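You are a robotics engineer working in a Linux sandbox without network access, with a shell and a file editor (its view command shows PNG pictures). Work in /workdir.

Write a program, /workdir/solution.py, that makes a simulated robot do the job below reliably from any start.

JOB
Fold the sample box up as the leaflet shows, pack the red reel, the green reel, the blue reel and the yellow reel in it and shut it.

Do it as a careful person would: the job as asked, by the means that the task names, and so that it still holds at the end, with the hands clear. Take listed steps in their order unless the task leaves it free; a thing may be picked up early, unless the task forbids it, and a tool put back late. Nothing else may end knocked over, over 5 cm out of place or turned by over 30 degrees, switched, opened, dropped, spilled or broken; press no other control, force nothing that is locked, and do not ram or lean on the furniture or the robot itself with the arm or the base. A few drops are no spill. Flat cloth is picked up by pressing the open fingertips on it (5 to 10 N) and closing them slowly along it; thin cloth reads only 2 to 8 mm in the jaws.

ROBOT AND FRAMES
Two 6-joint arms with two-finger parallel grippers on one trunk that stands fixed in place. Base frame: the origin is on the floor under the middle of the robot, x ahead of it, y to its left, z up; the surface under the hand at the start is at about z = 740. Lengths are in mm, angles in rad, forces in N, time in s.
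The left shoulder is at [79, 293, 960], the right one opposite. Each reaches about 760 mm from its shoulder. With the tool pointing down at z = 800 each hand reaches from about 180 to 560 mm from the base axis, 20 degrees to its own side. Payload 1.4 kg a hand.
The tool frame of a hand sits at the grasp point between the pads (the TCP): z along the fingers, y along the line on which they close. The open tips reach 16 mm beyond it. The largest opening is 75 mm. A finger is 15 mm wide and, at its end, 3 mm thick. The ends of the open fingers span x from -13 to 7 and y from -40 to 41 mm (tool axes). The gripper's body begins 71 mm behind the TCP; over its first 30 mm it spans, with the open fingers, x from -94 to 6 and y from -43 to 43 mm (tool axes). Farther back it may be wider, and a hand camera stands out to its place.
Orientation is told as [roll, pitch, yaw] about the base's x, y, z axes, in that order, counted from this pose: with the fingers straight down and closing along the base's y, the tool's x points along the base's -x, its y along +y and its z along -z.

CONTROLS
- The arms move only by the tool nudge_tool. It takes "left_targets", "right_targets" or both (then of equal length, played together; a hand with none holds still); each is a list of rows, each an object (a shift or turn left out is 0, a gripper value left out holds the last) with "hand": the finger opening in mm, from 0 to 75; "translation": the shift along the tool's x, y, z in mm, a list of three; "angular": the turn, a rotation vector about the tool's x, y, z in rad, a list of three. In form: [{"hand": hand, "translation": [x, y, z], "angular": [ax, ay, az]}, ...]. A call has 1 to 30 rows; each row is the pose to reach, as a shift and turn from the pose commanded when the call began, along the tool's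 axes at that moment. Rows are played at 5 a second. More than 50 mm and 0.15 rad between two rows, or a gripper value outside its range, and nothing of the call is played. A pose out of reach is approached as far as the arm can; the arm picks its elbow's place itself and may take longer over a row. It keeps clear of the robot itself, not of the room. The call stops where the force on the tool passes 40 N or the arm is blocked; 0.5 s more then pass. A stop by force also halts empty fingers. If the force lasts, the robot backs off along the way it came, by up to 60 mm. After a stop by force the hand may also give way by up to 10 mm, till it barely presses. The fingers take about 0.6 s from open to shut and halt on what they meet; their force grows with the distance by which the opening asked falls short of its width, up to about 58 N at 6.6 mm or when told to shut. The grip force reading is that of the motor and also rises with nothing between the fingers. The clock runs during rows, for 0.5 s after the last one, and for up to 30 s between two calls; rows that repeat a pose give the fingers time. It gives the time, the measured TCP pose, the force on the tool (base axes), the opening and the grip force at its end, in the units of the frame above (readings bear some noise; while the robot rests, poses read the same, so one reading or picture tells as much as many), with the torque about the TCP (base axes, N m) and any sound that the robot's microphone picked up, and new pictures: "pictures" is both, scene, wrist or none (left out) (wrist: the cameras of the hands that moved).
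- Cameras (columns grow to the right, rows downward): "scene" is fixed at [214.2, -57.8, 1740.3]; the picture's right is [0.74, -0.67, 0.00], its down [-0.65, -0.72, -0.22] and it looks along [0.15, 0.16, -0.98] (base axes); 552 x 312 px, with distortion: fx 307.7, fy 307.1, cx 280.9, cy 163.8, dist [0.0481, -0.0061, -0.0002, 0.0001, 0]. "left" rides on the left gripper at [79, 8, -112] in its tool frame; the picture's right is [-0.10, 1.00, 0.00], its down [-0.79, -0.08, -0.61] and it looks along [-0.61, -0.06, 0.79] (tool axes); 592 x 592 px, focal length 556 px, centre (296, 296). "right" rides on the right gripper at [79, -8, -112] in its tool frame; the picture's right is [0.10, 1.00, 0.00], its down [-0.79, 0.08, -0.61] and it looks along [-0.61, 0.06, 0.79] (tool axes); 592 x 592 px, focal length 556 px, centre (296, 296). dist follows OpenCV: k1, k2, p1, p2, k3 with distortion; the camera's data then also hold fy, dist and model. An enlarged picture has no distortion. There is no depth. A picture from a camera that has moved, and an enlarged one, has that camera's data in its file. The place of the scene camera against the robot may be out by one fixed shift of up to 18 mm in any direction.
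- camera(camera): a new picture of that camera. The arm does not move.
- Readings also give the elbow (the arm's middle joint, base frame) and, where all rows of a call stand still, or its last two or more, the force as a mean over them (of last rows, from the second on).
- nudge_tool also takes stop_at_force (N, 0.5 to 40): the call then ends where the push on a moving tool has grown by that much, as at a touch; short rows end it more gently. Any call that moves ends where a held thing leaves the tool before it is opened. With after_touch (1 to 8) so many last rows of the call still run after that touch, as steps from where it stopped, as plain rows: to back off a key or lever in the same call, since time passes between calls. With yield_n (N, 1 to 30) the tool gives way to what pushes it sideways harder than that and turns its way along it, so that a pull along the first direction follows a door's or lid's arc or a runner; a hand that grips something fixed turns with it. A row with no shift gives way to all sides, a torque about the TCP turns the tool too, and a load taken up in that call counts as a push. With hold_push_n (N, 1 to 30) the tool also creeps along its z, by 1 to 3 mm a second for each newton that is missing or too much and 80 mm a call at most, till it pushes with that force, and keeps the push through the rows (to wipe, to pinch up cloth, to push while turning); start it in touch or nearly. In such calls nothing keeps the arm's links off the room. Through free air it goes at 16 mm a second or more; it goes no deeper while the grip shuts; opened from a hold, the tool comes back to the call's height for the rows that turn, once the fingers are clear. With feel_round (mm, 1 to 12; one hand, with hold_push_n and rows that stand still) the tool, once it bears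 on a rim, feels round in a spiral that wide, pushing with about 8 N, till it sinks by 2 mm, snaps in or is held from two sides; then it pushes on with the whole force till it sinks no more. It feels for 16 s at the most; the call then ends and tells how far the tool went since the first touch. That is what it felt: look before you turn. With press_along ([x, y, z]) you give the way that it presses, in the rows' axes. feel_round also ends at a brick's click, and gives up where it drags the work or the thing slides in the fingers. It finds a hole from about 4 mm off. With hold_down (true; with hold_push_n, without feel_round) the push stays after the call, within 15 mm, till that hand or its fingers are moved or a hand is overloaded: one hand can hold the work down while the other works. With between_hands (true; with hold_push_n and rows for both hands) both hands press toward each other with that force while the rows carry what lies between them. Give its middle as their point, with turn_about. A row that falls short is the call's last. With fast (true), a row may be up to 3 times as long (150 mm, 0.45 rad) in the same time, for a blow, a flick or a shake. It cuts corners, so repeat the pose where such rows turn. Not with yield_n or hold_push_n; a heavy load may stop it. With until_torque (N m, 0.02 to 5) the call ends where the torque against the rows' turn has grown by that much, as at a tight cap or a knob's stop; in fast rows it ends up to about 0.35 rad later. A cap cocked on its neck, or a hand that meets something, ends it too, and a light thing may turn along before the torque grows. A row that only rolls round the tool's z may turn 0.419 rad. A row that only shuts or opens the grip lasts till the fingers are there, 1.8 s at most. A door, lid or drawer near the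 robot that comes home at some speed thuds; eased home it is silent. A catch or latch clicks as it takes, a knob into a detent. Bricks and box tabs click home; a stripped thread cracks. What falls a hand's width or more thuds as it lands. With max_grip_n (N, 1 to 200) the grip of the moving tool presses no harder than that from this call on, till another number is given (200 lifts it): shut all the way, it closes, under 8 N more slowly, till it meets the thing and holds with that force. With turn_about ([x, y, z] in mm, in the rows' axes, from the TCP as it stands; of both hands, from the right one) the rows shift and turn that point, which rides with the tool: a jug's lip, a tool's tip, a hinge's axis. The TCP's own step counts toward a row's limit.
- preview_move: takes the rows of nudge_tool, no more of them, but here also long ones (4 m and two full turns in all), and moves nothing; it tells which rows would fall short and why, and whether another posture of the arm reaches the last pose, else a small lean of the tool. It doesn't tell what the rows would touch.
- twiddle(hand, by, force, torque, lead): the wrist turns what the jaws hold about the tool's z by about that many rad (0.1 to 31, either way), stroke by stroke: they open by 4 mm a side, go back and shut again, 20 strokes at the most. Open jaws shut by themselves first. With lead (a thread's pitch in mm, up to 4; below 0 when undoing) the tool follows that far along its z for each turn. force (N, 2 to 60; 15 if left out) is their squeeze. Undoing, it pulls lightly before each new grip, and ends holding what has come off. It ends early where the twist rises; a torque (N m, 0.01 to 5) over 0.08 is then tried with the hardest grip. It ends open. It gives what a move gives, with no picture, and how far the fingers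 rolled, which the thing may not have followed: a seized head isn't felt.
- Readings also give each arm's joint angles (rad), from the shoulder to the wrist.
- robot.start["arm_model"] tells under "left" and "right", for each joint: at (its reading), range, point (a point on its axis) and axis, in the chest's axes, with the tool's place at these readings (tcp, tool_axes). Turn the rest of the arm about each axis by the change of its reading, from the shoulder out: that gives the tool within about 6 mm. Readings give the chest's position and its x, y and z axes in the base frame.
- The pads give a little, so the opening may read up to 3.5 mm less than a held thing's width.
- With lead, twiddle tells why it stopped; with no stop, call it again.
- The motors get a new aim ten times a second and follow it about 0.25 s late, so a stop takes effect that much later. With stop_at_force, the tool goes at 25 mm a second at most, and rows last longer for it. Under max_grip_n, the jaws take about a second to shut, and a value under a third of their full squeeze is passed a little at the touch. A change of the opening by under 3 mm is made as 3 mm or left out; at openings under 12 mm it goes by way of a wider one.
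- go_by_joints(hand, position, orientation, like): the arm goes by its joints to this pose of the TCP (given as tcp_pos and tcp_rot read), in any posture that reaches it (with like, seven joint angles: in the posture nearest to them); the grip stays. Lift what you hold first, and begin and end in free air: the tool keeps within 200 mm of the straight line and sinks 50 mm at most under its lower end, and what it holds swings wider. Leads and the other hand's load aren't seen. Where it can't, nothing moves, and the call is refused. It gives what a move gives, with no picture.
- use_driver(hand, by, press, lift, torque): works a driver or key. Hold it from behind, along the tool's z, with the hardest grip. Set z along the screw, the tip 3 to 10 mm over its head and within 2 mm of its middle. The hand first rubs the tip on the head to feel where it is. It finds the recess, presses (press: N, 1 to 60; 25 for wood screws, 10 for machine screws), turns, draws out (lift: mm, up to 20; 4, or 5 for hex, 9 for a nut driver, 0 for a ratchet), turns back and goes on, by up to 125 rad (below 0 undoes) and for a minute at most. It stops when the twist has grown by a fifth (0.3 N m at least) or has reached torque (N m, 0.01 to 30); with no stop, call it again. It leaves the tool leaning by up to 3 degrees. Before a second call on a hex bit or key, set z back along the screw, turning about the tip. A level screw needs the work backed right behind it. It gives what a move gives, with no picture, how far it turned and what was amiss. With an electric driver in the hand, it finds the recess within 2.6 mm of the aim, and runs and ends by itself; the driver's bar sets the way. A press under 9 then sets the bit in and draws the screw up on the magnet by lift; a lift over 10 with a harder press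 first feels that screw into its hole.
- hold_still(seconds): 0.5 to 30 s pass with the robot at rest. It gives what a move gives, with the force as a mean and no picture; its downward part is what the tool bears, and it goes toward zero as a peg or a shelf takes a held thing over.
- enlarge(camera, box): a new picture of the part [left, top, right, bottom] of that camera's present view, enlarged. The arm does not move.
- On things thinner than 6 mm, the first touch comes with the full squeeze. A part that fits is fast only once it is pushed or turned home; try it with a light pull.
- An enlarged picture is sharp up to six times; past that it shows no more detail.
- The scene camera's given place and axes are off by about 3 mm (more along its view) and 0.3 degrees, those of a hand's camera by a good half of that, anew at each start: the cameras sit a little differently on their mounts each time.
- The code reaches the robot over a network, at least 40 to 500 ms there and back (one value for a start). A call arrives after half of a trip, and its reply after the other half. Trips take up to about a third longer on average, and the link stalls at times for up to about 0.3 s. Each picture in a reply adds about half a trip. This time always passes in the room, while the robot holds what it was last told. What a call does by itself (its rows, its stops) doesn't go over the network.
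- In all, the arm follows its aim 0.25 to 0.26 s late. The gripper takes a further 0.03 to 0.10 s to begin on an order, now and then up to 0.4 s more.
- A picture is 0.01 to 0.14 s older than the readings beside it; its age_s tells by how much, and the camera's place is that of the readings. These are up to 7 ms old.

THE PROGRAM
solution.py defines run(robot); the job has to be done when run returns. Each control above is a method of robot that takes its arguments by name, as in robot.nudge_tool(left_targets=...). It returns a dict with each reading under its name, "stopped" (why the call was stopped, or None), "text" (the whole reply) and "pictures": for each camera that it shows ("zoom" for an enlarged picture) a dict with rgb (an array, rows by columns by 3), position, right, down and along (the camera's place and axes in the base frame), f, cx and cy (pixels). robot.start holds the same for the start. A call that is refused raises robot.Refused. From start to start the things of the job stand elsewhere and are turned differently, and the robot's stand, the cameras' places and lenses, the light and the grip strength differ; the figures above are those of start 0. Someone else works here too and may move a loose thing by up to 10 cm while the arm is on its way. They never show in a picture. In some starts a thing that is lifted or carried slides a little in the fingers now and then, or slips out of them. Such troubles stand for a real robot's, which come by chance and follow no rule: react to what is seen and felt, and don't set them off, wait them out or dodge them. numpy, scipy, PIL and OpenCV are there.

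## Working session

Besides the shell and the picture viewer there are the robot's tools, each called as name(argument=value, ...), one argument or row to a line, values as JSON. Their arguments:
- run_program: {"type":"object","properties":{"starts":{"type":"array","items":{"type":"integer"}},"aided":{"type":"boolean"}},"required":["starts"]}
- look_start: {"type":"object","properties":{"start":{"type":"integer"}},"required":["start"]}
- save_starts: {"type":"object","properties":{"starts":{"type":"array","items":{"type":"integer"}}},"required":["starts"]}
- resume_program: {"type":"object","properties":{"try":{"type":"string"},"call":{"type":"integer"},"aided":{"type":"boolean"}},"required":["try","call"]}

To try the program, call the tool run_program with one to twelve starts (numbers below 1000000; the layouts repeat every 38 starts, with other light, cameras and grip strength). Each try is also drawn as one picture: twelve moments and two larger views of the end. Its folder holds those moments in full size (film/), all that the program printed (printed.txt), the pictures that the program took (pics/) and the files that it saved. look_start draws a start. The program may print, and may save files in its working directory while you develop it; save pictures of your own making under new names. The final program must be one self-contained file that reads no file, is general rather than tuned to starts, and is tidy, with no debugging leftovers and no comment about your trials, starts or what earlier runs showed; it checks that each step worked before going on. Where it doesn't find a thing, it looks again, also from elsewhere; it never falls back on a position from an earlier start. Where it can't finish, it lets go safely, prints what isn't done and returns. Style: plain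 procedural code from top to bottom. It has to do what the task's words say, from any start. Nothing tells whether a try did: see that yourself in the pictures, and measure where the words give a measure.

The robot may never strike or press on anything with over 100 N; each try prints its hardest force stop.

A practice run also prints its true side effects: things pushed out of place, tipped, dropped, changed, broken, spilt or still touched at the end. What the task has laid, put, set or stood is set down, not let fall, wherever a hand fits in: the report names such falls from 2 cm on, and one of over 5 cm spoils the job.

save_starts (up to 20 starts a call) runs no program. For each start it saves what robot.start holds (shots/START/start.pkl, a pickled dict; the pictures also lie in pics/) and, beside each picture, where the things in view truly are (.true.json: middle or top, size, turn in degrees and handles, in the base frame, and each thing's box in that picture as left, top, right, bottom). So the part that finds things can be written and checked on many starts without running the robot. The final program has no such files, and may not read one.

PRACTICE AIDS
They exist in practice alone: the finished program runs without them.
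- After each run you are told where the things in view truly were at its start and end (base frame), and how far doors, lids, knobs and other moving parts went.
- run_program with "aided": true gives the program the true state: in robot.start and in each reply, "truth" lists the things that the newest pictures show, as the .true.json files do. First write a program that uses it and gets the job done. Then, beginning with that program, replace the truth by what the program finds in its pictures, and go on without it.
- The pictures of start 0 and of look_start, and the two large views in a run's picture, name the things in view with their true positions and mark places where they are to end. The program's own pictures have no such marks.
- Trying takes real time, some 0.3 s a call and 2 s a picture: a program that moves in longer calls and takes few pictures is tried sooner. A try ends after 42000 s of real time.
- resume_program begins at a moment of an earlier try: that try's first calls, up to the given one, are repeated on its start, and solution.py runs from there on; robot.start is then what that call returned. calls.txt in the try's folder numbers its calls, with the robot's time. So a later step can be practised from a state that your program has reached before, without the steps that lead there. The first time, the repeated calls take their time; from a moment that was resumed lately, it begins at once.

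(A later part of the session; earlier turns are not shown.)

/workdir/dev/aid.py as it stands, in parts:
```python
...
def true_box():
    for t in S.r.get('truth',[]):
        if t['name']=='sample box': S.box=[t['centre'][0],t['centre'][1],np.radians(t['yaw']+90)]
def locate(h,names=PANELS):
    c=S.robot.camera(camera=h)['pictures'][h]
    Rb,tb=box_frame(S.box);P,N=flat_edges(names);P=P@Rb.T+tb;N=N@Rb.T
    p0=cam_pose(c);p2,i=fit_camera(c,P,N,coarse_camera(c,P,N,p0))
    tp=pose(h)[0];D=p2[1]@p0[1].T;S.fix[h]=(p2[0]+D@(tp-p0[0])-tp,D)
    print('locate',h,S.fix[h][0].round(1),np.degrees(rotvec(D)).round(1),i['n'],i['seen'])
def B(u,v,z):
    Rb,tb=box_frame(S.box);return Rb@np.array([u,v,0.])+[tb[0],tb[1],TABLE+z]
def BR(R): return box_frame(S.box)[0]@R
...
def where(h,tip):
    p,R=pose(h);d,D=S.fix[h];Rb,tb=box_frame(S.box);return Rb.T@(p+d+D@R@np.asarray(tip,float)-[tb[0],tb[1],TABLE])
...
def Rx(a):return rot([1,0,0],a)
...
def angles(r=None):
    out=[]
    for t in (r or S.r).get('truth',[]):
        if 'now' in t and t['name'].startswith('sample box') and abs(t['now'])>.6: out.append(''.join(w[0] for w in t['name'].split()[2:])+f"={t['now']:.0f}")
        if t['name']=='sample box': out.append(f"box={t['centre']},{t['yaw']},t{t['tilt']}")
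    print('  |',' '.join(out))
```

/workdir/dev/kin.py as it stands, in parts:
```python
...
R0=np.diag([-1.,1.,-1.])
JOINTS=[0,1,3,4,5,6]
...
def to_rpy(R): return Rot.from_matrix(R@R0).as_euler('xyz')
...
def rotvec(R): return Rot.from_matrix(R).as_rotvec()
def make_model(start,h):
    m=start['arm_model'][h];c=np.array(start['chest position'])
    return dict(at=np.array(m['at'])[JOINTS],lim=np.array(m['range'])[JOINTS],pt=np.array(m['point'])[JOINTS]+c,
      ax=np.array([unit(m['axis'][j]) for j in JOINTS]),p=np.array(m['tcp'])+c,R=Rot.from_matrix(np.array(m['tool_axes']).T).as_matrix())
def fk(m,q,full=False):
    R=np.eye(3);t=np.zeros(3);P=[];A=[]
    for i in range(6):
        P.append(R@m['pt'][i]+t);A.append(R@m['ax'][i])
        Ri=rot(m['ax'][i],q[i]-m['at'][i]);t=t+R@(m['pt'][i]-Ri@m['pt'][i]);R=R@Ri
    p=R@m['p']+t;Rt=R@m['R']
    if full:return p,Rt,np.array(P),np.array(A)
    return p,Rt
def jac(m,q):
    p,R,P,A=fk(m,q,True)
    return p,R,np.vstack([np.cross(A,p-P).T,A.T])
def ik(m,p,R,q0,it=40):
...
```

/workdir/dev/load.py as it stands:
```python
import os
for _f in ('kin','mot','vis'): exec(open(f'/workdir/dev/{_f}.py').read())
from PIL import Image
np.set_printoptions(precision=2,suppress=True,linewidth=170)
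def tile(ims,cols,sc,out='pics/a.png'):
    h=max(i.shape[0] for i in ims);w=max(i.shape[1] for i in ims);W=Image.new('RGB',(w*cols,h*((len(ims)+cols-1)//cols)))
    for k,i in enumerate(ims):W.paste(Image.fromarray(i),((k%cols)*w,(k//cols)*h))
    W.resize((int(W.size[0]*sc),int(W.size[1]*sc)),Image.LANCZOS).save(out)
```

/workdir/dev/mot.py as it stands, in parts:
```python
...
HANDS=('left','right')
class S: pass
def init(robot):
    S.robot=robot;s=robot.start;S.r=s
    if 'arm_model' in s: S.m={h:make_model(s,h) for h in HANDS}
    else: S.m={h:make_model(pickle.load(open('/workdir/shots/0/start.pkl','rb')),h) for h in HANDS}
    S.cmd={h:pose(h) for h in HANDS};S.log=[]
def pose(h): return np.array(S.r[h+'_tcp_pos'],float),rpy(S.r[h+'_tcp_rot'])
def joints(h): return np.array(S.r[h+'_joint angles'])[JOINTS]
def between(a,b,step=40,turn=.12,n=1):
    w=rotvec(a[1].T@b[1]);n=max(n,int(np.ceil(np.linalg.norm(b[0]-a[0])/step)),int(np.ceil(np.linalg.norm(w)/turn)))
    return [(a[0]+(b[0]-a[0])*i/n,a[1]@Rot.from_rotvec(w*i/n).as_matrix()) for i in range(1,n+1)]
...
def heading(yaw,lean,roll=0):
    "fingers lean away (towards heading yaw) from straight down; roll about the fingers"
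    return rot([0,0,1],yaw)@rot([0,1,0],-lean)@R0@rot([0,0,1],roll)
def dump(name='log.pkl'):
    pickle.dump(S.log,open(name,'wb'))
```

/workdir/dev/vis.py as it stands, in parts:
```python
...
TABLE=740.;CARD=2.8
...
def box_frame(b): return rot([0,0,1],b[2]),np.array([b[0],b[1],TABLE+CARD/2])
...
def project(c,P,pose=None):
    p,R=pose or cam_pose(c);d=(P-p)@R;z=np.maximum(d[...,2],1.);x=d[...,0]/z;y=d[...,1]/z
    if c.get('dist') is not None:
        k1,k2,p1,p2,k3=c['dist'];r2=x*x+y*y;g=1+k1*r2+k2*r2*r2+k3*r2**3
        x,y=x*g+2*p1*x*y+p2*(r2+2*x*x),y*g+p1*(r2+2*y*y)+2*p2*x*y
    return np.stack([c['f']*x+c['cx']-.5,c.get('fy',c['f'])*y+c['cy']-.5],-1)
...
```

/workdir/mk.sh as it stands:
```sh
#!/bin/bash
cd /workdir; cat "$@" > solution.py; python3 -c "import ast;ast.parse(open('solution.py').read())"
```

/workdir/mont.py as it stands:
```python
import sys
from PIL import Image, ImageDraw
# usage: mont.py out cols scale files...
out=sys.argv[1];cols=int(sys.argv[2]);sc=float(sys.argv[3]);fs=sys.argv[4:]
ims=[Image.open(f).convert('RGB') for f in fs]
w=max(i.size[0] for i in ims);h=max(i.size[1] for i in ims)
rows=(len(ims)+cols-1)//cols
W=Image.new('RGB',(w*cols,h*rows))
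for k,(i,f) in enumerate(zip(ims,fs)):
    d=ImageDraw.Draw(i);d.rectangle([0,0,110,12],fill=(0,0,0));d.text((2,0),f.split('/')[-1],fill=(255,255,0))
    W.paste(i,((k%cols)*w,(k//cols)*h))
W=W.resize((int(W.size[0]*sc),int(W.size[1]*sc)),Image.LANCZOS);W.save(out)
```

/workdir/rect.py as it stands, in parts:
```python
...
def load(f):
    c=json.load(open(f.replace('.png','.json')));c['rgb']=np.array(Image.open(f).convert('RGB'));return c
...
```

```bash
cd /workdir; cat > dev/mot2.py <<'EOF'
STIFF=np.array([80,80,80,10,10,10.]);BAND=np.array([4,13,11,10,8,8.])/1000
S.q={};S.lag={};S.want={}
def real_pose(h,q):
    p,R=fk(S.m[h],q);d,D=S.fix[h];return p+d,D@R
def solve(h,p,R,q0):
    d,D=S.fix[h];q,e,mg=ik(S.m[h],p-d,D.T@R,q0)
    if e>1 or mg.min()<0:print('  UNREACHABLE',h,p.round(0),e,mg.round(2))
    return q
def anchor(h):
    p,R=pose(h);S.r=S.robot.go_by_joints(hand=h,position=p.tolist(),orientation=to_rpy(R).tolist());S.cmd[h]=(p,R)
def W(p,R,tip=(0,0,0),F=(0,0,0),o=None,n=None):
    return dict(p=np.asarray(p,float),R=R,tip=np.asarray(tip,float),F=np.asarray(F,float),o=o,n=n)
def expand(h,ways,step,turn):
    w0=S.want.get(h) or W(*real_pose(h,joints(h)));out=[]
    for w in ways:
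        a=w0['p']+w0['R']@(w['tip']-w0['tip']);o0=w0['o'] if w0['o'] is not None else S.r[h+'_opening']
        if w['o'] is None:w=dict(w,o=w0['o'])
        seg=between((a,w0['R']),(w['p'],w['R']),step,turn,w['n'] or max(1,int(np.linalg.norm(w['F']-w0['F'])/6)))
        for i,(p,R) in enumerate(seg):
            t=(i+1)/len(seg);out.append(W(p,R,w['tip'],w0['F']+(w['F']-w0['F'])*t,None if w['o'] is None else o0+(w['o']-o0)*t))
        w0=w
    return out
def go(pic=None,step=30,turn=.11,hold=1,opt={},**ways):
    rows={h:expand(h,w if isinstance(w,list) else [w],step,turn) for h,w in ways.items()}
    n=max(map(len,rows.values()))+hold;plan={}
    for h,ws in rows.items():
        ws=ws+[ws[-1]]*(n-len(ws));q=S.q.get(h,joints(h));lag=S.lag.get(h,np.zeros(6));plan[h]=[]
        for w in ws:
            q1=solve(h,w['p']-w['R']@w['tip'],w['R'],q);lag=np.clip(lag+(q1-q)*3,-BAND,BAND);q=q1
            p,R,J=jac(S.m[h],q);tau=J.T@np.r_[w['F'],np.cross(R@w['tip'],w['F'])]/np.array(1000.)
            plan[h].append((*fk(S.m[h],q+lag+tau/STIFF),w['o']))
        S.q[h]=q;S.lag[h]=lag;S.want[h]=ws[-1]
    for k in range(0,n,30):
        a=dict(opt)
        for h,path in plan.items():
            p0,Rc=S.cmd[h];a[h+'_targets']=[]
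            for p,R,o in path[k:k+30]:
                a[h+'_targets'].append({'translation':(Rc.T@(p-p0)).tolist(),'angular':rotvec(Rc.T@R).tolist(),**({} if o is None else {'hand':float(o)})})
            S.cmd[h]=(p,R)
        if pic and k+30>=n:a['pictures']=pic
        S.r=S.robot.nudge_tool(**a);S.log.append((dict(S.cmd),S.r))
        if S.r['stopped'] or 'out of reach' in S.r['text']:
            print('  !!',S.r['stopped'],[l for l in S.r['text'].split('\n') if 'reach' in l]);dump();raise SystemExit
    return S.r
def rep(tag,*hs):
    print(tag,'t',S.r['t'],end=' ')
    for h in hs:
        w=S.want[h];p,R=real_pose(h,joints(h));Rb,tb=box_frame(S.box)
        print(h[0],'tip',(Rb.T@(p+R@w['tip']-[tb[0],tb[1],TABLE])).round(1),'err',(Rb.T@(p+R@w['tip']-w['p'])).round(1),'F',np.round(S.r[h+'_force']).astype(int),'o',S.r[h+'_opening'],end=' ')
    print(*[l for l in S.r['text'].split('\n') if 'sound' in l or 'hear' in l],end='');angles()
def BV(u,v,z): return box_frame(S.box)[0]@np.array([u,v,z],float)
def ang(name): return ([t['now'] for t in S.r['truth'] if t['name']=='sample box '+name] or [np.nan])[0]
def wait(s): S.r=S.robot.hold_still(seconds=s)
def look(*cams):
    for c in cams:r=S.robot.camera(camera=c)
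    S.r=dict(S.r,truth=r.get('truth',[]))
def zoom(u=0,v=0,size=200):
    c=S.scene;x,y=project(c,B(u,v,20));k=size*c['f']/(c['position'][2]-760)
    r=S.robot.enlarge(camera='scene',box=[int(x-k*1.3),int(y-k*.75),int(x+k*1.3),int(y+k*.75)]);S.r=dict(S.r,truth=r.get('truth',[]));return r['pictures']['zoom']
EOF
cat > dev/e4.py <<'EOF'
def run(robot):
    init(robot);true_box();S.scene=robot.start['pictures']['scene']
    for h in HANDS:anchor(h)
    go(left=W(B(0,90,110),BR(heading(-1.3,.3)),o=0),right=W(B(-20,-130,100),BR(Rx(.35)@R0),o=60))
    locate('right');locate('left');look('scene')
    TL=(4,0,16);RL=BR(heading(-1.4,.75))
    TR=(2,-30,16);RR=BR(Rx(.3)@R0)
    go(left=W(B(0,10,20),RL,TL),right=W(B(0,-134,20),RR,TR));rep('above','left','right')
    go(left=[W(B(0,10,2.8),RL,TL),W(B(0,10,2.8),RL,TL,(0,0,-12))],right=[W(B(0,-133,0),RR,TR),W(B(0,-133,0),RR,TR,(0,0,-4))],step=6);rep('down','left','right')
    go(right=W(B(0,-128,0),RR,TR,BV(0,7,-1.5)),step=6);rep('load','right')
    def arc(a,r=46.6):a=np.radians(a);return B(0,-81.5-r*np.cos(a),r*np.sin(a))
    go('wrist',right=[W(arc(a),RR,TR,BV(0,7*np.cos(np.radians(a)),1-6*np.sin(np.radians(a)))) for a in(8,16,24,32,40)]);rep('lift','right')
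    zoom()
    go('wrist',right=W(arc(40,62),RR,TR));rep('off','right')
    wait(5);rep('wait','right')
    dump()
EOF
./mk.sh dev/kin.py dev/mot.py dev/vis.py dev/aid.py dev/mot2.py dev/e4.py
```

```text
(no output)
```

run_program(
  starts=[7],
  aided=true,
)

```text
start 7: the program crashed; ended at 11 s after 9 calls; force stops 0; side effects: sample box is still touched; picture: runs/011_start7/film.png
truly, at the start (base frame, mm): sample box middle [306.0, -21.0, 741.0], turned -90.0 degrees; reel middle [336.0, 304.0, 754.0], turned 93.0 degrees; sample box inside top [307.0, -21.0, 743.0], turned -90.0 degrees; reel middle [246.0, 299.0, 754.0], turned 93.0 degrees; reel middle [303.0, -382.0, 754.0], turned -19.0 degrees; reel middle [332.0, -297.0, 754.0], turned -19.0 degrees; sample box left side middle [305.0, 85.0, 741.0], turned to -0.0 degrees (shut 90.0, open 0.0); sample box right back ear middle [401.0, -126.0, 741.0], turned to 0.0 degrees (shut 90.0, open 0.0); sample box right side middle [306.0, -126.0, 741.0], turned to -0.0 degrees (shut 90.0, open 0.0); sample box left back ear middle [400.0, 85.0, 741.0], turned to 0.0 degrees (shut 90.0, open 0.0); sample box left front ear middle [207.0, 84.0, 741.0], turned to -0.0 degrees (shut 90.0, open 0.0); sample box back wall middle [401.0, -20.0, 741.0], turned to -0.0 degrees (shut 90.0, open 0.0); sample box right lid wing middle [495.0, -115.0, 741.0], turned to 0.0 degrees (shut 90.0, open 0.0); sample box right front ear middle [209.0, -127.0, 741.0], turned to -0.0 degrees (shut 90.0, open 0.0); sample box front wall middle [210.0, -21.0, 741.0], turned to -0.0 degrees (shut 90.0, open 0.0); second sample tray middle [318.0, -340.0, 746.0], turned -19.0 degrees
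truly, at the end (base frame, mm): sample box middle [306.0, -21.0, 741.0], turned -90.0 degrees; reel middle [336.0, 304.0, 754.0], turned 93.0 degrees; sample box inside top [307.0, -21.0, 743.0], turned -90.0 degrees; reel middle [246.0, 299.0, 754.0], turned 93.0 degrees; reel middle [303.0, -382.0, 754.0], turned -19.0 degrees; reel middle [332.0, -297.0, 754.0], turned -19.0 degrees; sample box right side middle [306.0, -126.0, 741.0], turned to 0.0 degrees (shut 90.0, open 0.0); sample box left side middle [305.0, 85.0, 741.0], turned to 0.0 degrees (shut 90.0, open 0.0); sample box front wall middle [210.0, -21.0, 741.0], turned to -0.0 degrees (shut 90.0, open 0.0); sample box right back ear middle [401.0, -126.0, 741.0], turned to 0.0 degrees (shut 90.0, open 0.0); sample box right front ear middle [209.0, -127.0, 742.0], turned to -0.0 degrees (shut 90.0, open 0.0); sample box back wall middle [401.0, -20.0, 741.0], turned to 0.0 degrees (shut 90.0, open 0.0); sample box wall top middle [182.0, -22.0, 742.0], turned to -0.0 degrees (shut 90.0, open 0.0); sample box left front ear middle [207.0, 84.0, 742.0], turned to -0.0 degrees (shut 90.0, open 0.0); sample box left back ear middle [400.0, 85.0, 741.0], turned to 0.0 degrees (shut 90.0, open 0.0); sample box inner wall middle [155.0, -22.0, 742.0], turned to -0.0 degrees (shut 90.0, open 0.0)
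truly, parts that move: sample box left side turns from 90 (shut) to 0 (open) degrees: -0 at the start, -0 to -0 on the way, 0 at the end; sample box right back ear turns from 90 (shut) to 0 (open) degrees: 0 at the start, 0 to 0 on the way, 0 at the end; sample box right side turns from 90 (shut) to 0 (open) degrees: -0 at the start, -0 to -0 on the way, 0 at the end; sample box left back ear turns from 90 (shut) to 0 (open) degrees: 0 at the start, 0 to 0 on the way, 0 at the end; sample box left front ear turns from 90 (shut) to 0 (open) degrees: -0 at the start, -0 to -0 on the way, -0 at the end; sample box back wall turns from 90 (shut) to 0 (open) degrees: -0 at the start, -0 to -0 on the way, 0 at the end; sample box right lid wing turns from 90 (shut) to 0 (open) degrees: 0 at the start, 0 to 0 on the way, 0 at the end; sample box right front ear turns from 90 (shut) to 0 (open) degrees: -0 at the start, -0 to -0 on the way, -0 at the end
locate right [-2.2  0.5  0.3] [-1.4  0.3 -2.7] 220 233
locate left [ 0.3 -1.2 -1.7] [-1.  -0.2  0.7] 272 278
above t 8.6 l tip [-1.7 10.6 18.6] err [-1.7  0.6 -1.4] F [2 2 2] o 0.0 r tip [   1.1 -132.9   19.6] err [ 1.1  1.1 -0.4] F [-4 -3  1] o 60.0   | box=[306.0, -21.0, 741.0],-90.0,t0
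down t 10.4 l tip [-5.1 14.1 -1.4] err [-5.1  4.1 -4.2] F [ 0  2 15] o 0.0 r tip [  -0.5 -134.2    1.3] err [-0.5 -1.2  1.3] F [ 0 -1  9] o 59.7   | box=[306.0, -21.0, 741.0],-90.0,t0
Traceback (most recent call last):
  File "solution.py", line 288, in run
    go(right=W(B(0,-128,0),RR,TR,BV(0,7,-1.5)),step=6);rep('load','right')
    ~~^^^^^^^^^^^^^^^^^^^^^^^^^^^^^^^^^^^^^^^^^^^^^^^^
  File "solution.py", line 260, in go
    S.r=S.robot.nudge_tool(**a);S.log.append((dict(S.cmd),S.r))
        ~~~~~~~~~~~~~~~~~~^^^^^
Refused: row 1 steps farther than a row can; nothing moved
```

```bash
cd /workdir; cat > dev/t6.py <<'EOF'
exec(open('dev/load.py').read())
s=pickle.load(open('shots/7/start.pkl','rb'))
for run in('006_start7','007_start7','008_start7','009_start7'):
    last={}
    for cmd,r in pickle.load(open(f'runs/{run}/log.pkl','rb')):
        for h in HANDS:
            m=make_model(s,h);q=np.array(r[h+'_joint angles'])[JOINTS]
            if np.linalg.norm(r[h+'_force'])<11 or (h in last and np.abs(last[h]-q).max()<.005):continue
            last[h]=q
            qc,e,_=ik(m,*cmd[h],q);p,R,J=jac(m,q);F=np.array(r[h+'_force'])
            tip=R@np.array([2,-30 if r[h+'_opening']>5 else 0,16])
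            print(h[0],F,r[h+'_ft_torque'],'Kdq',(q-qc)*[80,80,80,10,10,10],'JF',J.T@np.r_[F,np.cross(tip,F)]/1000)
EOF
python3 dev/t6.py
```

```text
l [-1.7  4.6 12.3] [0.14, 0.01, -0.02] Kdq [-0.04 -4.03 -0.64  0.42  0.09  0.01] JF [-0.69 -3.33 -0.78  0.22  0.12  0.01]
r [-2.3 -7.  11.2] [-0.33, -0.05, 0.09] Kdq [-1.84 -3.3   0.27  0.48  0.25 -0.18] JF [-1.42 -1.92  0.52  1.39  0.51 -0.06]
r [-2.5 -8.  13.3] [-0.4, -0.07, 0.15] Kdq [-2.58 -3.57  0.5   0.7   0.64 -0.32] JF [-1.63 -2.31  0.56  1.65  0.65 -0.09]
l [-2.4  3.9 13.7] [0.13, 0.02, -0.01] Kdq [-0.04 -4.03 -0.64  0.37  0.07  0.01] JF [-0.33 -3.83 -1.1   0.1  -0.09  0.05]
l [-1.1  4.  10.2] [0.13, 0.02, -0.05] Kdq [-0.01 -3.12 -1.03  0.39  0.12 -0.02] JF [-0.71 -2.79 -0.69  0.16  0.17 -0.01]
l [-4.1  8.8 14. ] [-0.02, -0.01, -0.07] Kdq [-1.21 -3.99 -0.01  0.52  0.22 -0.06] JF [-1.08 -2.98  0.91  1.32  0.32  0.06]
r [ 2.4 -6.3  9.9] [-0.32, -0.03, 0.09] Kdq [-1.67 -2.9  -0.64  0.57  0.32 -0.19] JF [-1.95 -2.59 -1.17  0.39  0.92 -0.25]
l [-5.4 10.1 27.7] [0.14, 0.04, -0.09] Kdq [-0.39 -7.6  -0.96  0.73 -0.04  0.03] JF [-1.1  -7.32 -1.36  0.59 -0.04  0.1 ]
l [-7.7 15.4 31.6] [0.03, 0.03, -0.09] Kdq [-2.16 -8.48 -0.08  1.24  0.2  -0.02] JF [-1.79 -7.48  0.33  2.05  0.4   0.12]
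r [-0.9 -9.2  8.6] [-0.18, -0.06, 0.04] Kdq [-2.47 -3.02  0.62  0.78  0.91 -0.38] JF [-2.17 -1.16  1.26  1.76  1.33 -0.35]
l [-7.3 14.4 31.2] [0.16, 0.04, -0.02] Kdq [-1.92 -8.32 -0.32  1.03  0.22 -0.02] JF [-1.67 -7.77 -0.22  1.63  0.34  0.1 ]
```

```bash
cd /workdir; python3 - <<'EOF'
s=open('dev/mot2.py').read()
s=s.replace("""    for k in range(0,n,30):
        a=dict(opt)""","""    fine={h:[] for h in plan}
    for i in range(n):
        last={h:fine[h][-1][:2] if i else S.cmd[h] for h in plan}
        k=max(len(between(last[h],plan[h][i][:2],48,.145)) for h in plan)
        for h in plan:fine[h]+=[(p,R,plan[h][i][2]) for p,R in between(last[h],plan[h][i][:2],48,.145,k)]
    plan=fine;n=len(fine[h])
    for k in range(0,n,30):
        a=dict(opt)""")
open('dev/mot2.py','w').write(s)
EOF
./mk.sh dev/kin.py dev/mot.py dev/vis.py dev/aid.py dev/mot2.py dev/e4.py
```

```text
(no output)
```

run_program(
  starts=[7],
  aided=true,
)

```text
start 7: the program ran to its end; ended at 21 s after 13 calls; force stops 0; side effects: sample box is still touched; picture: runs/012_start7/film.png
truly, at the start (base frame, mm): sample box middle [306.0, -21.0, 741.0], turned -90.0 degrees; reel middle [336.0, 304.0, 754.0], turned 93.0 degrees; sample box inside top [307.0, -21.0, 743.0], turned -90.0 degrees; reel middle [246.0, 299.0, 754.0], turned 93.0 degrees; reel middle [303.0, -382.0, 754.0], turned -19.0 degrees; reel middle [332.0, -297.0, 754.0], turned -19.0 degrees; sample box left side middle [305.0, 85.0, 741.0], turned to -0.0 degrees (shut 90.0, open 0.0); sample box right back ear middle [401.0, -126.0, 741.0], turned to 0.0 degrees (shut 90.0, open 0.0); sample box right side middle [306.0, -126.0, 741.0], turned to -0.0 degrees (shut 90.0,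 open 0.0); sample box left back ear middle [400.0, 85.0, 741.0], turned to 0.0 degrees (shut 90.0, open 0.0); sample box left front ear middle [207.0, 84.0, 741.0], turned to -0.0 degrees (shut 90.0, open 0.0); sample box back wall middle [401.0, -20.0, 741.0], turned to -0.0 degrees (shut 90.0, open 0.0); sample box right lid wing middle [495.0, -115.0, 741.0], turned to 0.0 degrees (shut 90.0, open 0.0); sample box right front ear middle [209.0, -127.0, 741.0], turned to -0.0 degrees (shut 90.0, open 0.0); sample box front wall middle [210.0, -21.0, 741.0], turned to -0.0 degrees (shut 90.0, open 0.0); second sample tray middle [318.0, -340.0, 746.0], turned -19.0 degrees
truly, at the end (base frame, mm): sample box middle [306.0, -20.0, 741.0], turned -90.0 degrees; reel middle [336.0, 304.0, 754.0], turned 93.0 degrees; sample box inside top [307.0, -20.0, 743.0], turned -90.0 degrees; reel middle [246.0, 299.0, 754.0], turned 93.0 degrees; reel middle [303.0, -382.0, 754.0], turned -19.0 degrees; reel middle [332.0, -297.0, 754.0], turned -19.0 degrees; sample box right side middle [306.0, -126.0, 741.0], turned to 0.0 degrees (shut 90.0, open 0.0); sample box left side middle [305.0, 85.0, 742.0], turned to 0.0 degrees (shut 90.0, open 0.0); sample box front wall middle [210.0, -21.0, 742.0], turned to 0.0 degrees (shut 90.0, open 0.0); sample box back wall middle [401.0, -20.0, 742.0], turned to 0.0 degrees (shut 90.0, open 0.0); sample box right back ear middle [402.0, -125.0, 742.0], turned to 0.0 degrees (shut 90.0, open 0.0); sample box right front ear middle [209.0, -127.0, 742.0], turned to 0.0 degrees (shut 90.0, open 0.0); sample box wall top middle [182.0, -21.0, 742.0], turned to -0.0 degrees (shut 90.0, open 0.0); sample box left front ear middle [207.0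, 84.0, 742.0], turned to 0.0 degrees (shut 90.0, open 0.0); sample box left back ear middle [400.0, 86.0, 742.0], turned to 0.0 degrees (shut 90.0, open 0.0); sample box inner wall middle [155.0, -21.0, 742.0], turned to -0.0 degrees (shut 90.0, open 0.0)
truly, parts that move: sample box left side turns from 90 (shut) to 0 (open) degrees: -0 at the start, -0 to -0 on the way, 0 at the end; sample box right back ear turns from 90 (shut) to 0 (open) degrees: 0 at the start, 0 to 0 on the way, 0 at the end; sample box right side turns from 90 (shut) to 0 (open) degrees: -0 at the start, -0 to -0 on the way, 0 at the end; sample box left back ear turns from 90 (shut) to 0 (open) degrees: 0 at the start, 0 to 0 on the way, 0 at the end; sample box left front ear turns from 90 (shut) to 0 (open) degrees: -0 at the start, -0 to -0 on the way, 0 at the end; sample box back wall turns from 90 (shut) to 0 (open) degrees: -0 at the start, -0 to -0 on the way, 0 at the end; sample box right lid wing turns from 90 (shut) to 0 (open) degrees: 0 at the start, 0 to 0 on the way, 0 at the end; sample box right front ear turns from 90 (shut) to 0 (open) degrees: -0 at the start, -0 to -0 on the way, 0 at the end
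locate right [-2.2  0.5  0.3] [-1.4  0.3 -2.7] 220 233
locate left [ 0.3 -1.2 -1.7] [-1.  -0.2  0.7] 272 278
above t 8.6 l tip [-1.9 10.8 18.2] err [-1.9  0.8 -1.8] F [2 1 2] o 0.0 r tip [   0.9 -132.8   19.8] err [ 0.9  1.2 -0.2] F [-4 -3  1] o 60.0   | box=[306.0, -21.0, 741.0],-90.0,t0
down t 10.5 l tip [-5.1 13.9 -0.8] err [-5.1  3.9 -3.6] F [ 0  2 15] o 0.0 r tip [  -1.6 -134.1    0.9] err [-1.6 -1.1  0.9] F [-1 -1  9] o 59.7   | box=[306.0, -21.0, 741.0],-90.0,t0
load t 11.8 r tip [   1.1 -124.1    1.9] err [1.1 3.9 1.9] F [-4 -8  3] o 60.4   | box=[306.0, -20.0, 741.0],-90.0,t0
lift t 13.6 r tip [  9.2 -96.3  32.7] err [ 9.2 20.9  2.7] F [ 2  1 -2] o 60.0   | box=[306.0, -20.0, 741.0],-90.0,t0
off t 15.0 r tip [  -2.7 -128.4   38.5] err [-2.7  0.6 -1.3] F [ 2  3 -1] o 60.0   | box=[306.0, -20.0, 741.0],-90.0,t0
wait t 20.8 r tip [  -2.4 -128.9   38.5] err [-2.4  0.1 -1.3] F [ 2  1 -2] o 60.0   | box=[306.0, -20.0, 741.0],-90.0,t0
```

```bash
cd /workdir; cat > dev/e4.py <<'EOF'
def run(robot):
    init(robot);true_box();S.scene=robot.start['pictures']['scene']
    for h in HANDS:anchor(h)
    go(left=W(B(0,90,110),BR(heading(-1.3,.3)),o=0),right=W(B(-20,-130,100),BR(Rx(.35)@R0),o=60))
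    locate('right');locate('left');look('scene')
    robot.enlarge(camera='right',box=[130,180,230,280])
    TL=(4,0,16);RL=BR(heading(-1.4,.75))
    TR=(2,-30,16);RR=BR(Rx(.15)@R0)
    go(left=W(B(0,25,20),RL,TL),right=W(B(0,-134,20),RR,TR));rep('above','left','right')
    go(left=[W(B(0,25,2.8),RL,TL),W(B(0,25,2.8),RL,TL,(0,0,-12))],step=6)
    def arc(a,r=46.6):a=np.radians(a);return B(0,-81.5-r*np.cos(a),r*np.sin(a))
    for phi,fy,fz in((.15,8,-4),(.15,10,-6),(.05,9,-4)):
        RR=BR(Rx(phi)@R0);true_box()
        go(right=W(B(0,-134,15),RR,TR))
        go(right=[W(B(0,-132,0),RR,TR),W(B(0,-132,0),RR,TR,(0,0,-4))],step=6);rep('down','right')
        go(right=W(B(0,-128,0),RR,TR,BV(0,fy,fz)),step=6);rep('load','right')
        robot.enlarge(camera='right',box=[130,180,230,280]);look('scene')
        go(right=[W(arc(a),RR,TR,BV(0,7*np.cos(np.radians(a)),1-6*np.sin(np.radians(a)))) for a in(8,16,24,32,40)]);rep('lift','right')
        if ang('right side')>5:break
    zoom()
    go('wrist',right=W(arc(40,62),RR,TR));rep('off','right')
    wait(5);rep('wait','right')
    dump()
EOF
./mk.sh dev/kin.py dev/mot.py dev/vis.py dev/aid.py dev/mot2.py dev/e4.py
```

```text
(no output)
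```

run_program(
  starts=[7],
  aided=true,
)

```text
start 7: the program ran to its end; ended at 38 s after 30 calls; force stops 0; side effects: sample box is still touched; picture: runs/013_start7/film.png
truly, at the start (base frame, mm): sample box middle [306.0, -21.0, 741.0], turned -90.0 degrees; reel middle [336.0, 304.0, 754.0], turned 93.0 degrees; sample box inside top [307.0, -21.0, 743.0], turned -90.0 degrees; reel middle [246.0, 299.0, 754.0], turned 93.0 degrees; reel middle [303.0, -382.0, 754.0], turned -19.0 degrees; reel middle [332.0, -297.0, 754.0], turned -19.0 degrees; sample box left side middle [305.0, 85.0, 741.0], turned to -0.0 degrees (shut 90.0, open 0.0); sample box right back ear middle [401.0, -126.0, 741.0], turned to 0.0 degrees (shut 90.0, open 0.0); sample box right side middle [306.0, -126.0, 741.0], turned to -0.0 degrees (shut 90.0, open 0.0); sample box left back ear middle [400.0, 85.0, 741.0], turned to 0.0 degrees (shut 90.0, open 0.0); sample box left front ear middle [207.0, 84.0, 741.0], turned to -0.0 degrees (shut 90.0, open 0.0); sample box back wall middle [401.0, -20.0, 741.0], turned to -0.0 degrees (shut 90.0, open 0.0); sample box right lid wing middle [495.0, -115.0, 741.0], turned to 0.0 degrees (shut 90.0, open 0.0); sample box right front ear middle [209.0, -127.0, 741.0], turned to -0.0 degrees (shut 90.0, open 0.0); sample box front wall middle [210.0, -21.0, 741.0], turned to -0.0 degrees (shut 90.0, open 0.0); second sample tray middle [318.0, -340.0, 746.0], turned -19.0 degrees
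truly, at the end (base frame, mm): sample box middle [306.0, -20.0, 741.0], turned -90.0 degrees; reel middle [336.0, 304.0, 754.0], turned 93.0 degrees; sample box inside top [307.0, -20.0, 743.0], turned -90.0 degrees; reel middle [246.0, 299.0, 754.0], turned 93.0 degrees; reel middle [303.0, -382.0, 754.0], turned -19.0 degrees; reel middle [332.0, -297.0, 754.0], turned -19.0 degrees; sample box right side middle [307.0, -126.0, 741.0], turned to -0.0 degrees (shut 90.0, open 0.0); sample box left side middle [305.0, 86.0, 742.0], turned to 0.0 degrees (shut 90.0, open 0.0); sample box front wall middle [210.0, -21.0, 742.0], turned to 0.0 degrees (shut 90.0, open 0.0); sample box right back ear middle [402.0, -125.0, 742.0], turned to 0.0 degrees (shut 90.0, open 0.0); sample box right front ear middle [209.0, -126.0, 742.0], turned to 0.0 degrees (shut 90.0, open 0.0); sample box back wall middle [401.0, -19.0, 741.0], turned to 0.0 degrees (shut 90.0, open 0.0); sample box left front ear middle [207.0, 85.0, 742.0], turned to 0.0 degrees (shut 90.0, open 0.0); sample box wall top middle [183.0, -21.0, 742.0], turned to -0.0 degrees (shut 90.0, open 0.0); sample box left back ear middle [400.0, 86.0, 742.0], turned to 0.0 degrees (shut 90.0, open 0.0); sample box inner wall middle [156.0, -21.0, 742.0], turned to -0.0 degrees (shut 90.0, open 0.0)
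truly, parts that move: sample box left side turns from 90 (shut) to 0 (open) degrees: -0 at the start, -0 to -0 on the way, 0 at the end; sample box right back ear turns from 90 (shut) to 0 (open) degrees: 0 at the start, 0 to 0 on the way, 0 at the end; sample box right side turns from 90 (shut) to 0 (open) degrees: -0 at the start, -0 to 0.1 on the way, -0 at the end; sample box left back ear turns from 90 (shut) to 0 (open) degrees: 0 at the start, 0 to 0 on the way, 0 at the end; sample box left front ear turns from 90 (shut) to 0 (open) degrees: -0 at the start, -0 to -0 on the way, 0 at the end; sample box back wall turns from 90 (shut) to 0 (open) degrees: -0 at the start, -0 to -0 on the way, 0 at the end; sample box right lid wing turns from 90 (shut) to 0 (open) degrees: 0 at the start, 0 to 0 on the way, 0 at the end; sample box right front ear turns from 90 (shut) to 0 (open) degrees: -0 at the start, -0 to -0 on the way, 0 at the end
locate right [-2.2  0.5  0.3] [-1.4  0.3 -2.7] 220 233
locate left [ 0.3 -1.2 -1.7] [-1.  -0.2  0.7] 272 278
above t 8.8 l tip [-2.  24.7 18.3] err [-2.  -0.3 -1.7] F [1 0 1] o 0.0 r tip [   1.9 -132.6   19.6] err [ 1.9  1.4 -0.4] F [-4 -3  1] o 60.0   | box=[306.0, -21.0, 741.0],-90.0,t0
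down t 13.5 r tip [  -1.8 -133.9    0.9] err [-1.8 -1.9  0.9] F [2 0 8] o 59.7   | box=[306.0, -21.0, 741.0],-90.0,t0
load t 14.8 r tip [  -0.7 -123.2    1.6] err [-0.7  4.8  1.6] F [-5 -9  6] o 60.4   | box=[306.0, -20.0, 741.0],-90.0,t0
lift t 17.2 r tip [ 10.6 -92.3  32.5] err [10.6 24.9  2.5] F [ 0 -1 -2] o 60.0   | box=[306.0, -20.0, 741.0],-90.0,t0
down t 20.1 r tip [  -1.8 -132.8    0.8] err [-1.8 -0.8  0.8] F [-3 -3  9] o 59.7   | box=[306.0, -20.0, 741.0],-90.0,t0
load t 21.4 r tip [  -0.5 -123.2    1.6] err [-0.5  4.8  1.6] F [ -4 -13   7] o 60.8   | box=[306.0, -20.0, 741.0],-90.0,t0
lift t 23.8 r tip [  9.2 -93.2  32.4] err [ 9.2 24.   2.4] F [-2 -3 -1] o 60.0   | box=[306.0, -20.0, 741.0],-90.0,t0
down t 26.8 r tip [  -0.4 -131.1    0.9] err [-0.4  0.9  0.9] F [1 2 8] o 60.0   | box=[306.0, -20.0, 741.0],-90.0,t0
load t 28.1 r tip [  -0.6 -123.5    1.5] err [-0.6  4.5  1.5] F [ -3 -10   6] o 60.4   | box=[306.0, -20.0, 741.0],-90.0,t0
lift t 30.6 r tip [ 10.3 -90.3  32.2] err [10.3 26.9  2.3] F [ 2  0 -1] o 60.0   | box=[306.0, -20.0, 741.0],-90.0,t0
off t 32.2 r tip [  -5.1 -132.1   38.1] err [-5.1 -3.1 -1.7] F [ 1  1 -2] o 60.0   | box=[306.0, -20.0, 741.0],-90.0,t0
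wait t 38.0 r tip [  -4.4 -132.4   38.3] err [-4.4 -3.4 -1.5] F [ 2  2 -1] o 60.0   | box=[306.0, -20.0, 741.0],-90.0,t0
```

```bash
cd /workdir; P=runs/013_start7/pics; python3 mont.py pics/a.png 4 .7 $(ls $P/*_zoom.png | head -4)
```

```text
(no output)
```

View /workdir/pics/a.png

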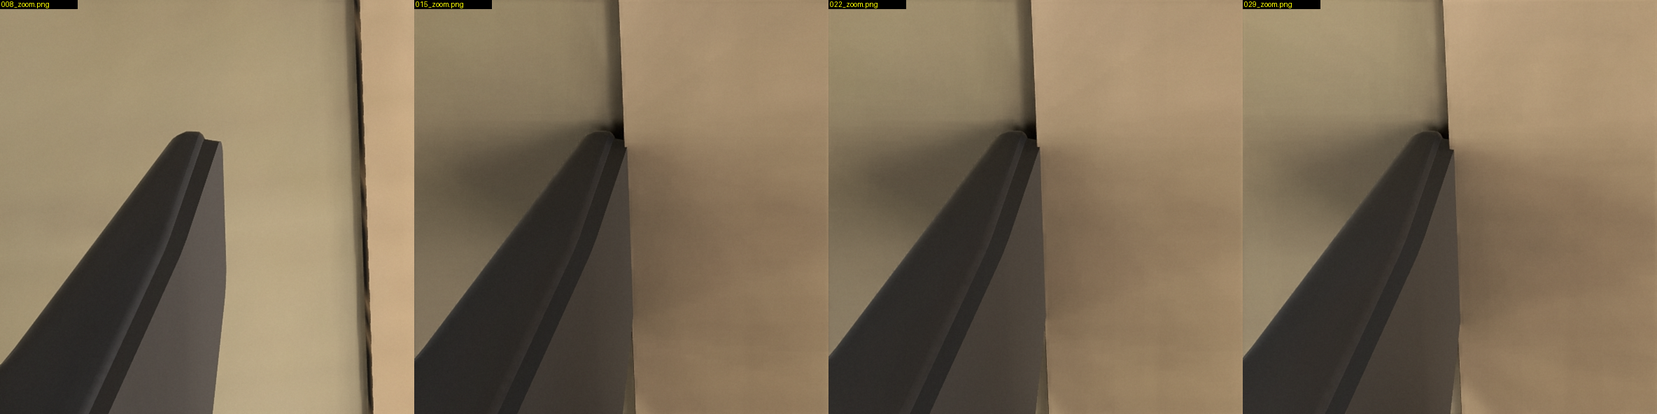

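```bash
cd /workdir; cat > dev/e5.py <<'EOF'
def run(robot):
    init(robot);true_box();S.scene=robot.start['pictures']['scene']
    for h in HANDS:anchor(h)
    go(left=W(B(0,250,150),BR(heading(-.5,.0)),o=0),right=W(B(-20,-130,100),BR(Rx(.35)@R0),o=0))
    locate('right')
    T=(2,0,16);data=[]
    for R in(BR(Rx(.15)@R0),BR(heading(.6,.6))):
        P=B(60,-160,0)
        go(right=W(B(60,-160,15),R,T))
        for F in[(0,0,-4),(0,0,-10),(0,0,-20),(7,0,-20),(-7,0,-20),(0,0,-20),(0,7,-20),(0,-7,-20),(0,0,-20),(0,0,-10),(0,0,-4),(0,0,0)]:
            go(right=W(P,R,T,F),step=6,hold=5)
            q=joints('right');qc,_,_=ik(S.m['right'],*S.cmd['right'],q);p,Rt,J=jac(S.m['right'],q)
            tau=J.T@np.r_[np.array(S.r['right_force'])/1000,S.r['right_ft_torque']]
            print(F,S.r['right_force'],'err',(where('right',T)-[60,-160,0]).round(1),'dq',((q-qc)*1000).round(0),'tau',tau.round(2))
        go(right=W(B(60,-160,25),R,T))
    dump()
EOF
./mk.sh dev/kin.py dev/mot.py dev/vis.py dev/aid.py dev/mot2.py dev/e5.py; sed -i '1i import numpy as np; np.set_printoptions(suppress=True,linewidth=200)' solution.py
```

```text
(no output)
```

run_program(
  starts=[7],
  aided=true,
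)

```text
start 7: the program ran to its end; ended at 44 s after 24 calls; force stops 0; side effects: none; picture: runs/014_start7/film.png
truly, at the start (base frame, mm): sample box middle [306.0, -21.0, 741.0], turned -90.0 degrees; reel middle [336.0, 304.0, 754.0], turned 93.0 degrees; sample box inside top [307.0, -21.0, 743.0], turned -90.0 degrees; reel middle [246.0, 299.0, 754.0], turned 93.0 degrees; reel middle [303.0, -382.0, 754.0], turned -19.0 degrees; reel middle [332.0, -297.0, 754.0], turned -19.0 degrees; sample box left side middle [305.0, 85.0, 741.0], turned to -0.0 degrees (shut 90.0, open 0.0); sample box right back ear middle [401.0, -126.0, 741.0], turned to 0.0 degrees (shut 90.0, open 0.0); sample box right side middle [306.0, -126.0, 741.0], turned to -0.0 degrees (shut 90.0, open 0.0); sample box left back ear middle [400.0, 85.0, 741.0], turned to 0.0 degrees (shut 90.0, open 0.0); sample box left front ear middle [207.0, 84.0, 741.0], turned to -0.0 degrees (shut 90.0, open 0.0); sample box back wall middle [401.0, -20.0, 741.0], turned to -0.0 degrees (shut 90.0, open 0.0); sample box right lid wing middle [495.0, -115.0, 741.0], turned to 0.0 degrees (shut 90.0, open 0.0); sample box right front ear middle [209.0, -127.0, 741.0], turned to -0.0 degrees (shut 90.0, open 0.0); sample box front wall middle [210.0, -21.0, 741.0], turned to -0.0 degrees (shut 90.0, open 0.0); second sample tray middle [318.0, -340.0, 746.0], turned -19.0 degrees
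truly, at the end (base frame, mm): sample box middle [306.0, -21.0, 741.0], turned -90.0 degrees; reel middle [336.0, 304.0, 754.0], turned 93.0 degrees; sample box inside top [307.0, -21.0, 743.0], turned -90.0 degrees; reel middle [246.0, 299.0, 754.0], turned 93.0 degrees; reel middle [303.0, -382.0, 754.0], turned -19.0 degrees; reel middle [332.0, -297.0, 754.0], turned -19.0 degrees; sample box right side middle [306.0, -126.0, 741.0], turned to -0.0 degrees (shut 90.0, open 0.0); sample box right back ear middle [401.0, -126.0, 741.0], turned to 0.0 degrees (shut 90.0, open 0.0); second sample tray middle [318.0, -340.0, 746.0], turned -19.0 degrees; sample box right front ear middle [209.0, -127.0, 741.0], turned to -0.0 degrees (shut 90.0, open 0.0); first sample tray middle [291.0, 301.0, 746.0], turned 93.0 degrees; sample box right lid wing middle [495.0, -115.0, 741.0], turned to 0.0 degrees (shut 90.0, open 0.0); sample box back wall middle [401.0, -20.0, 741.0], turned to -0.0 degrees (shut 90.0, open 0.0); sample box left side middle [305.0, 85.0, 741.0], turned to -0.0 degrees (shut 90.0, open 0.0); sample box front wall middle [210.0, -21.0, 741.0], turned to -0.0 degrees (shut 90.0, open 0.0); sample box lid middle [492.0, -20.0, 741.0], turned to 0.0 degrees (shut 90.0, open 0.0)
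truly, parts that move: sample box left side turns from 90 (shut) to 0 (open) degrees: -0 at the start, -0 to -0 on the way, -0 at the end; sample box right back ear turns from 90 (shut) to 0 (open) degrees: 0 at the start, 0 to 0 on the way, 0 at the end; sample box right side turns from 90 (shut) to 0 (open) degrees: -0 at the start, -0 to -0 on the way, -0 at the end; sample box left back ear turns from 90 (shut) to 0 (open) degrees: 0 at the start, 0 to 0 on the way, 0 at the end; sample box left front ear turns from 90 (shut) to 0 (open) degrees: -0 at the start, -0 to -0 on the way, -0 at the end; sample box back wall turns from 90 (shut) to 0 (open) degrees: -0 at the start, -0 to -0 on the way, -0 at the end; sample box right lid wing turns from 90 (shut) to 0 (open) degrees: 0 at the start, 0 to 0 on the way, 0 at the end; sample box right front ear turns from 90 (shut) to 0 (open) degrees: -0 at the start, -0 to -0 on the way, -0 at the end
locate right [-1.9  0.5 -1. ] [-1.2  0.1 -2.7] 158 159
(0, 0, -4) [2.6, 1.4, 7.3] err [ 1.6 -3.5 -1.4] dq [ -1. -23. -22.  25. -16.   4.] tau [ 0.14 -2.76 -2.17 -0.34 -0.33  0.12]
(0, 0, -10) [2.5, 1.2, 11.6] err [ 1.2 -3.9 -2.1] dq [ -1. -44. -33.  45. -37.   8.] tau [ 0.07 -4.04 -2.72 -0.14 -0.43  0.16]
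(0, 0, -20) [0.2, 0.2, 22.2] err [ 0.9 -4.3 -2.8] dq [ -0. -82. -49.  78. -74.  16.] tau [ 0.02 -6.77 -3.21  0.85 -0.71  0.2 ]
(7, 0, -20) [-4.2, 1.9, 21.7] err [ 3.5 -4.7 -2.9] dq [   7.  -64.  -14.  243. -102.   18.] tau [ 1.05 -5.67 -1.39  1.91 -1.2   0.3 ]
(-7, 0, -20) [7.2, 0.9, 22.3] err [-5.7 -3.8 -3.6] dq [  -7. -101.  -78.  -83.  -44.   12.] tau [-0.54 -8.26 -6.14 -0.85 -0.58  0.17]
(0, 0, -20) [-0.5, 1.4, 20.7] err [ 0.7 -3.8 -2.9] dq [ -0. -82. -49.  78. -74.  16.] tau [ 0.45 -6.29 -2.9   0.82 -0.99  0.25]
(0, 7, -20) [1.2, -5.6, 20.6] err [ 0.4 -0.  -2.3] dq [-21. -78. -39. 119.  37. -12.] tau [-1.83 -6.17 -2.78  0.91  0.38 -0.13]
(0, -7, -20) [1.5, 6.8, 20.8] err [ 0.6 -6.4 -3.2] dq [  24.  -89.  -54.   33. -190.   46.] tau [ 1.93 -6.96 -4.23  0.07 -1.83  0.46]
(0, 0, -20) [-0.1, -0.3, 20.1] err [ 0.7 -3.6 -2.8] dq [ -0. -84. -47.  75. -74.  16.] tau [-0.1  -6.09 -2.79  0.82 -0.67  0.16]
(0, 0, -10) [3.1, 0.3, 10.7] err [ 1.  -3.8 -1.8] dq [ -1. -49. -25.  38. -37.   8.] tau [-0.24 -3.82 -2.73 -0.25 -0.27  0.08]
(0, 0, -4) [1.1, 0.1, 6.7] err [ 1.1 -3.  -1.4] dq [ -1. -28. -15.  16. -16.   4.] tau [-0.13 -2.28 -1.43 -0.02 -0.14  0.09]
(0, 0, 0) [-0.4, 0.2, 2.3] err [ 1.  -2.8 -1.1] dq [ -1. -13.  -8.   4.  -4.   0.] tau [ 0.08 -0.71 -0.27  0.09 -0.09  0.04]
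(0, 0, -4) [-3.9, -1.5, 17.8] err [-11.1  -3.1  -1.1] dq [  0. -46.  -7.   6. -10.   3.] tau [-0.01 -4.21 -1.54 -0.52 -0.29  0.07]
(0, 0, -10) [-4.2, -2.4, 21.5] err [-12.2  -3.2  -1.5] dq [  4. -68. -23. -52. -19.   5.] tau [-0.24 -5.2  -2.05 -0.75 -0.23  0.03]
(0, 0, -20) [-4.3, -1.6, 26.8] err [-17.1  -5.7  -6. ] dq [  -2.  -96.  -49. -144.  -41.    4.] tau [-0.02 -6.83 -3.15 -1.31 -0.47  0.06]
(7, 0, -20) [-12.5, -1.3, 29.1] err [-11.   -5.3  -2.1] dq [  7. -86. -12.   1. -84.  21.] tau [ 0.95 -5.98 -0.22  0.18 -1.01  0.3 ]
  !! None ["right hand out of reach, approached as far as the arm can: row 3 (row 3: the arm would meet the robot's body; short by 22.0 mm and 0.07 rad)"]
```

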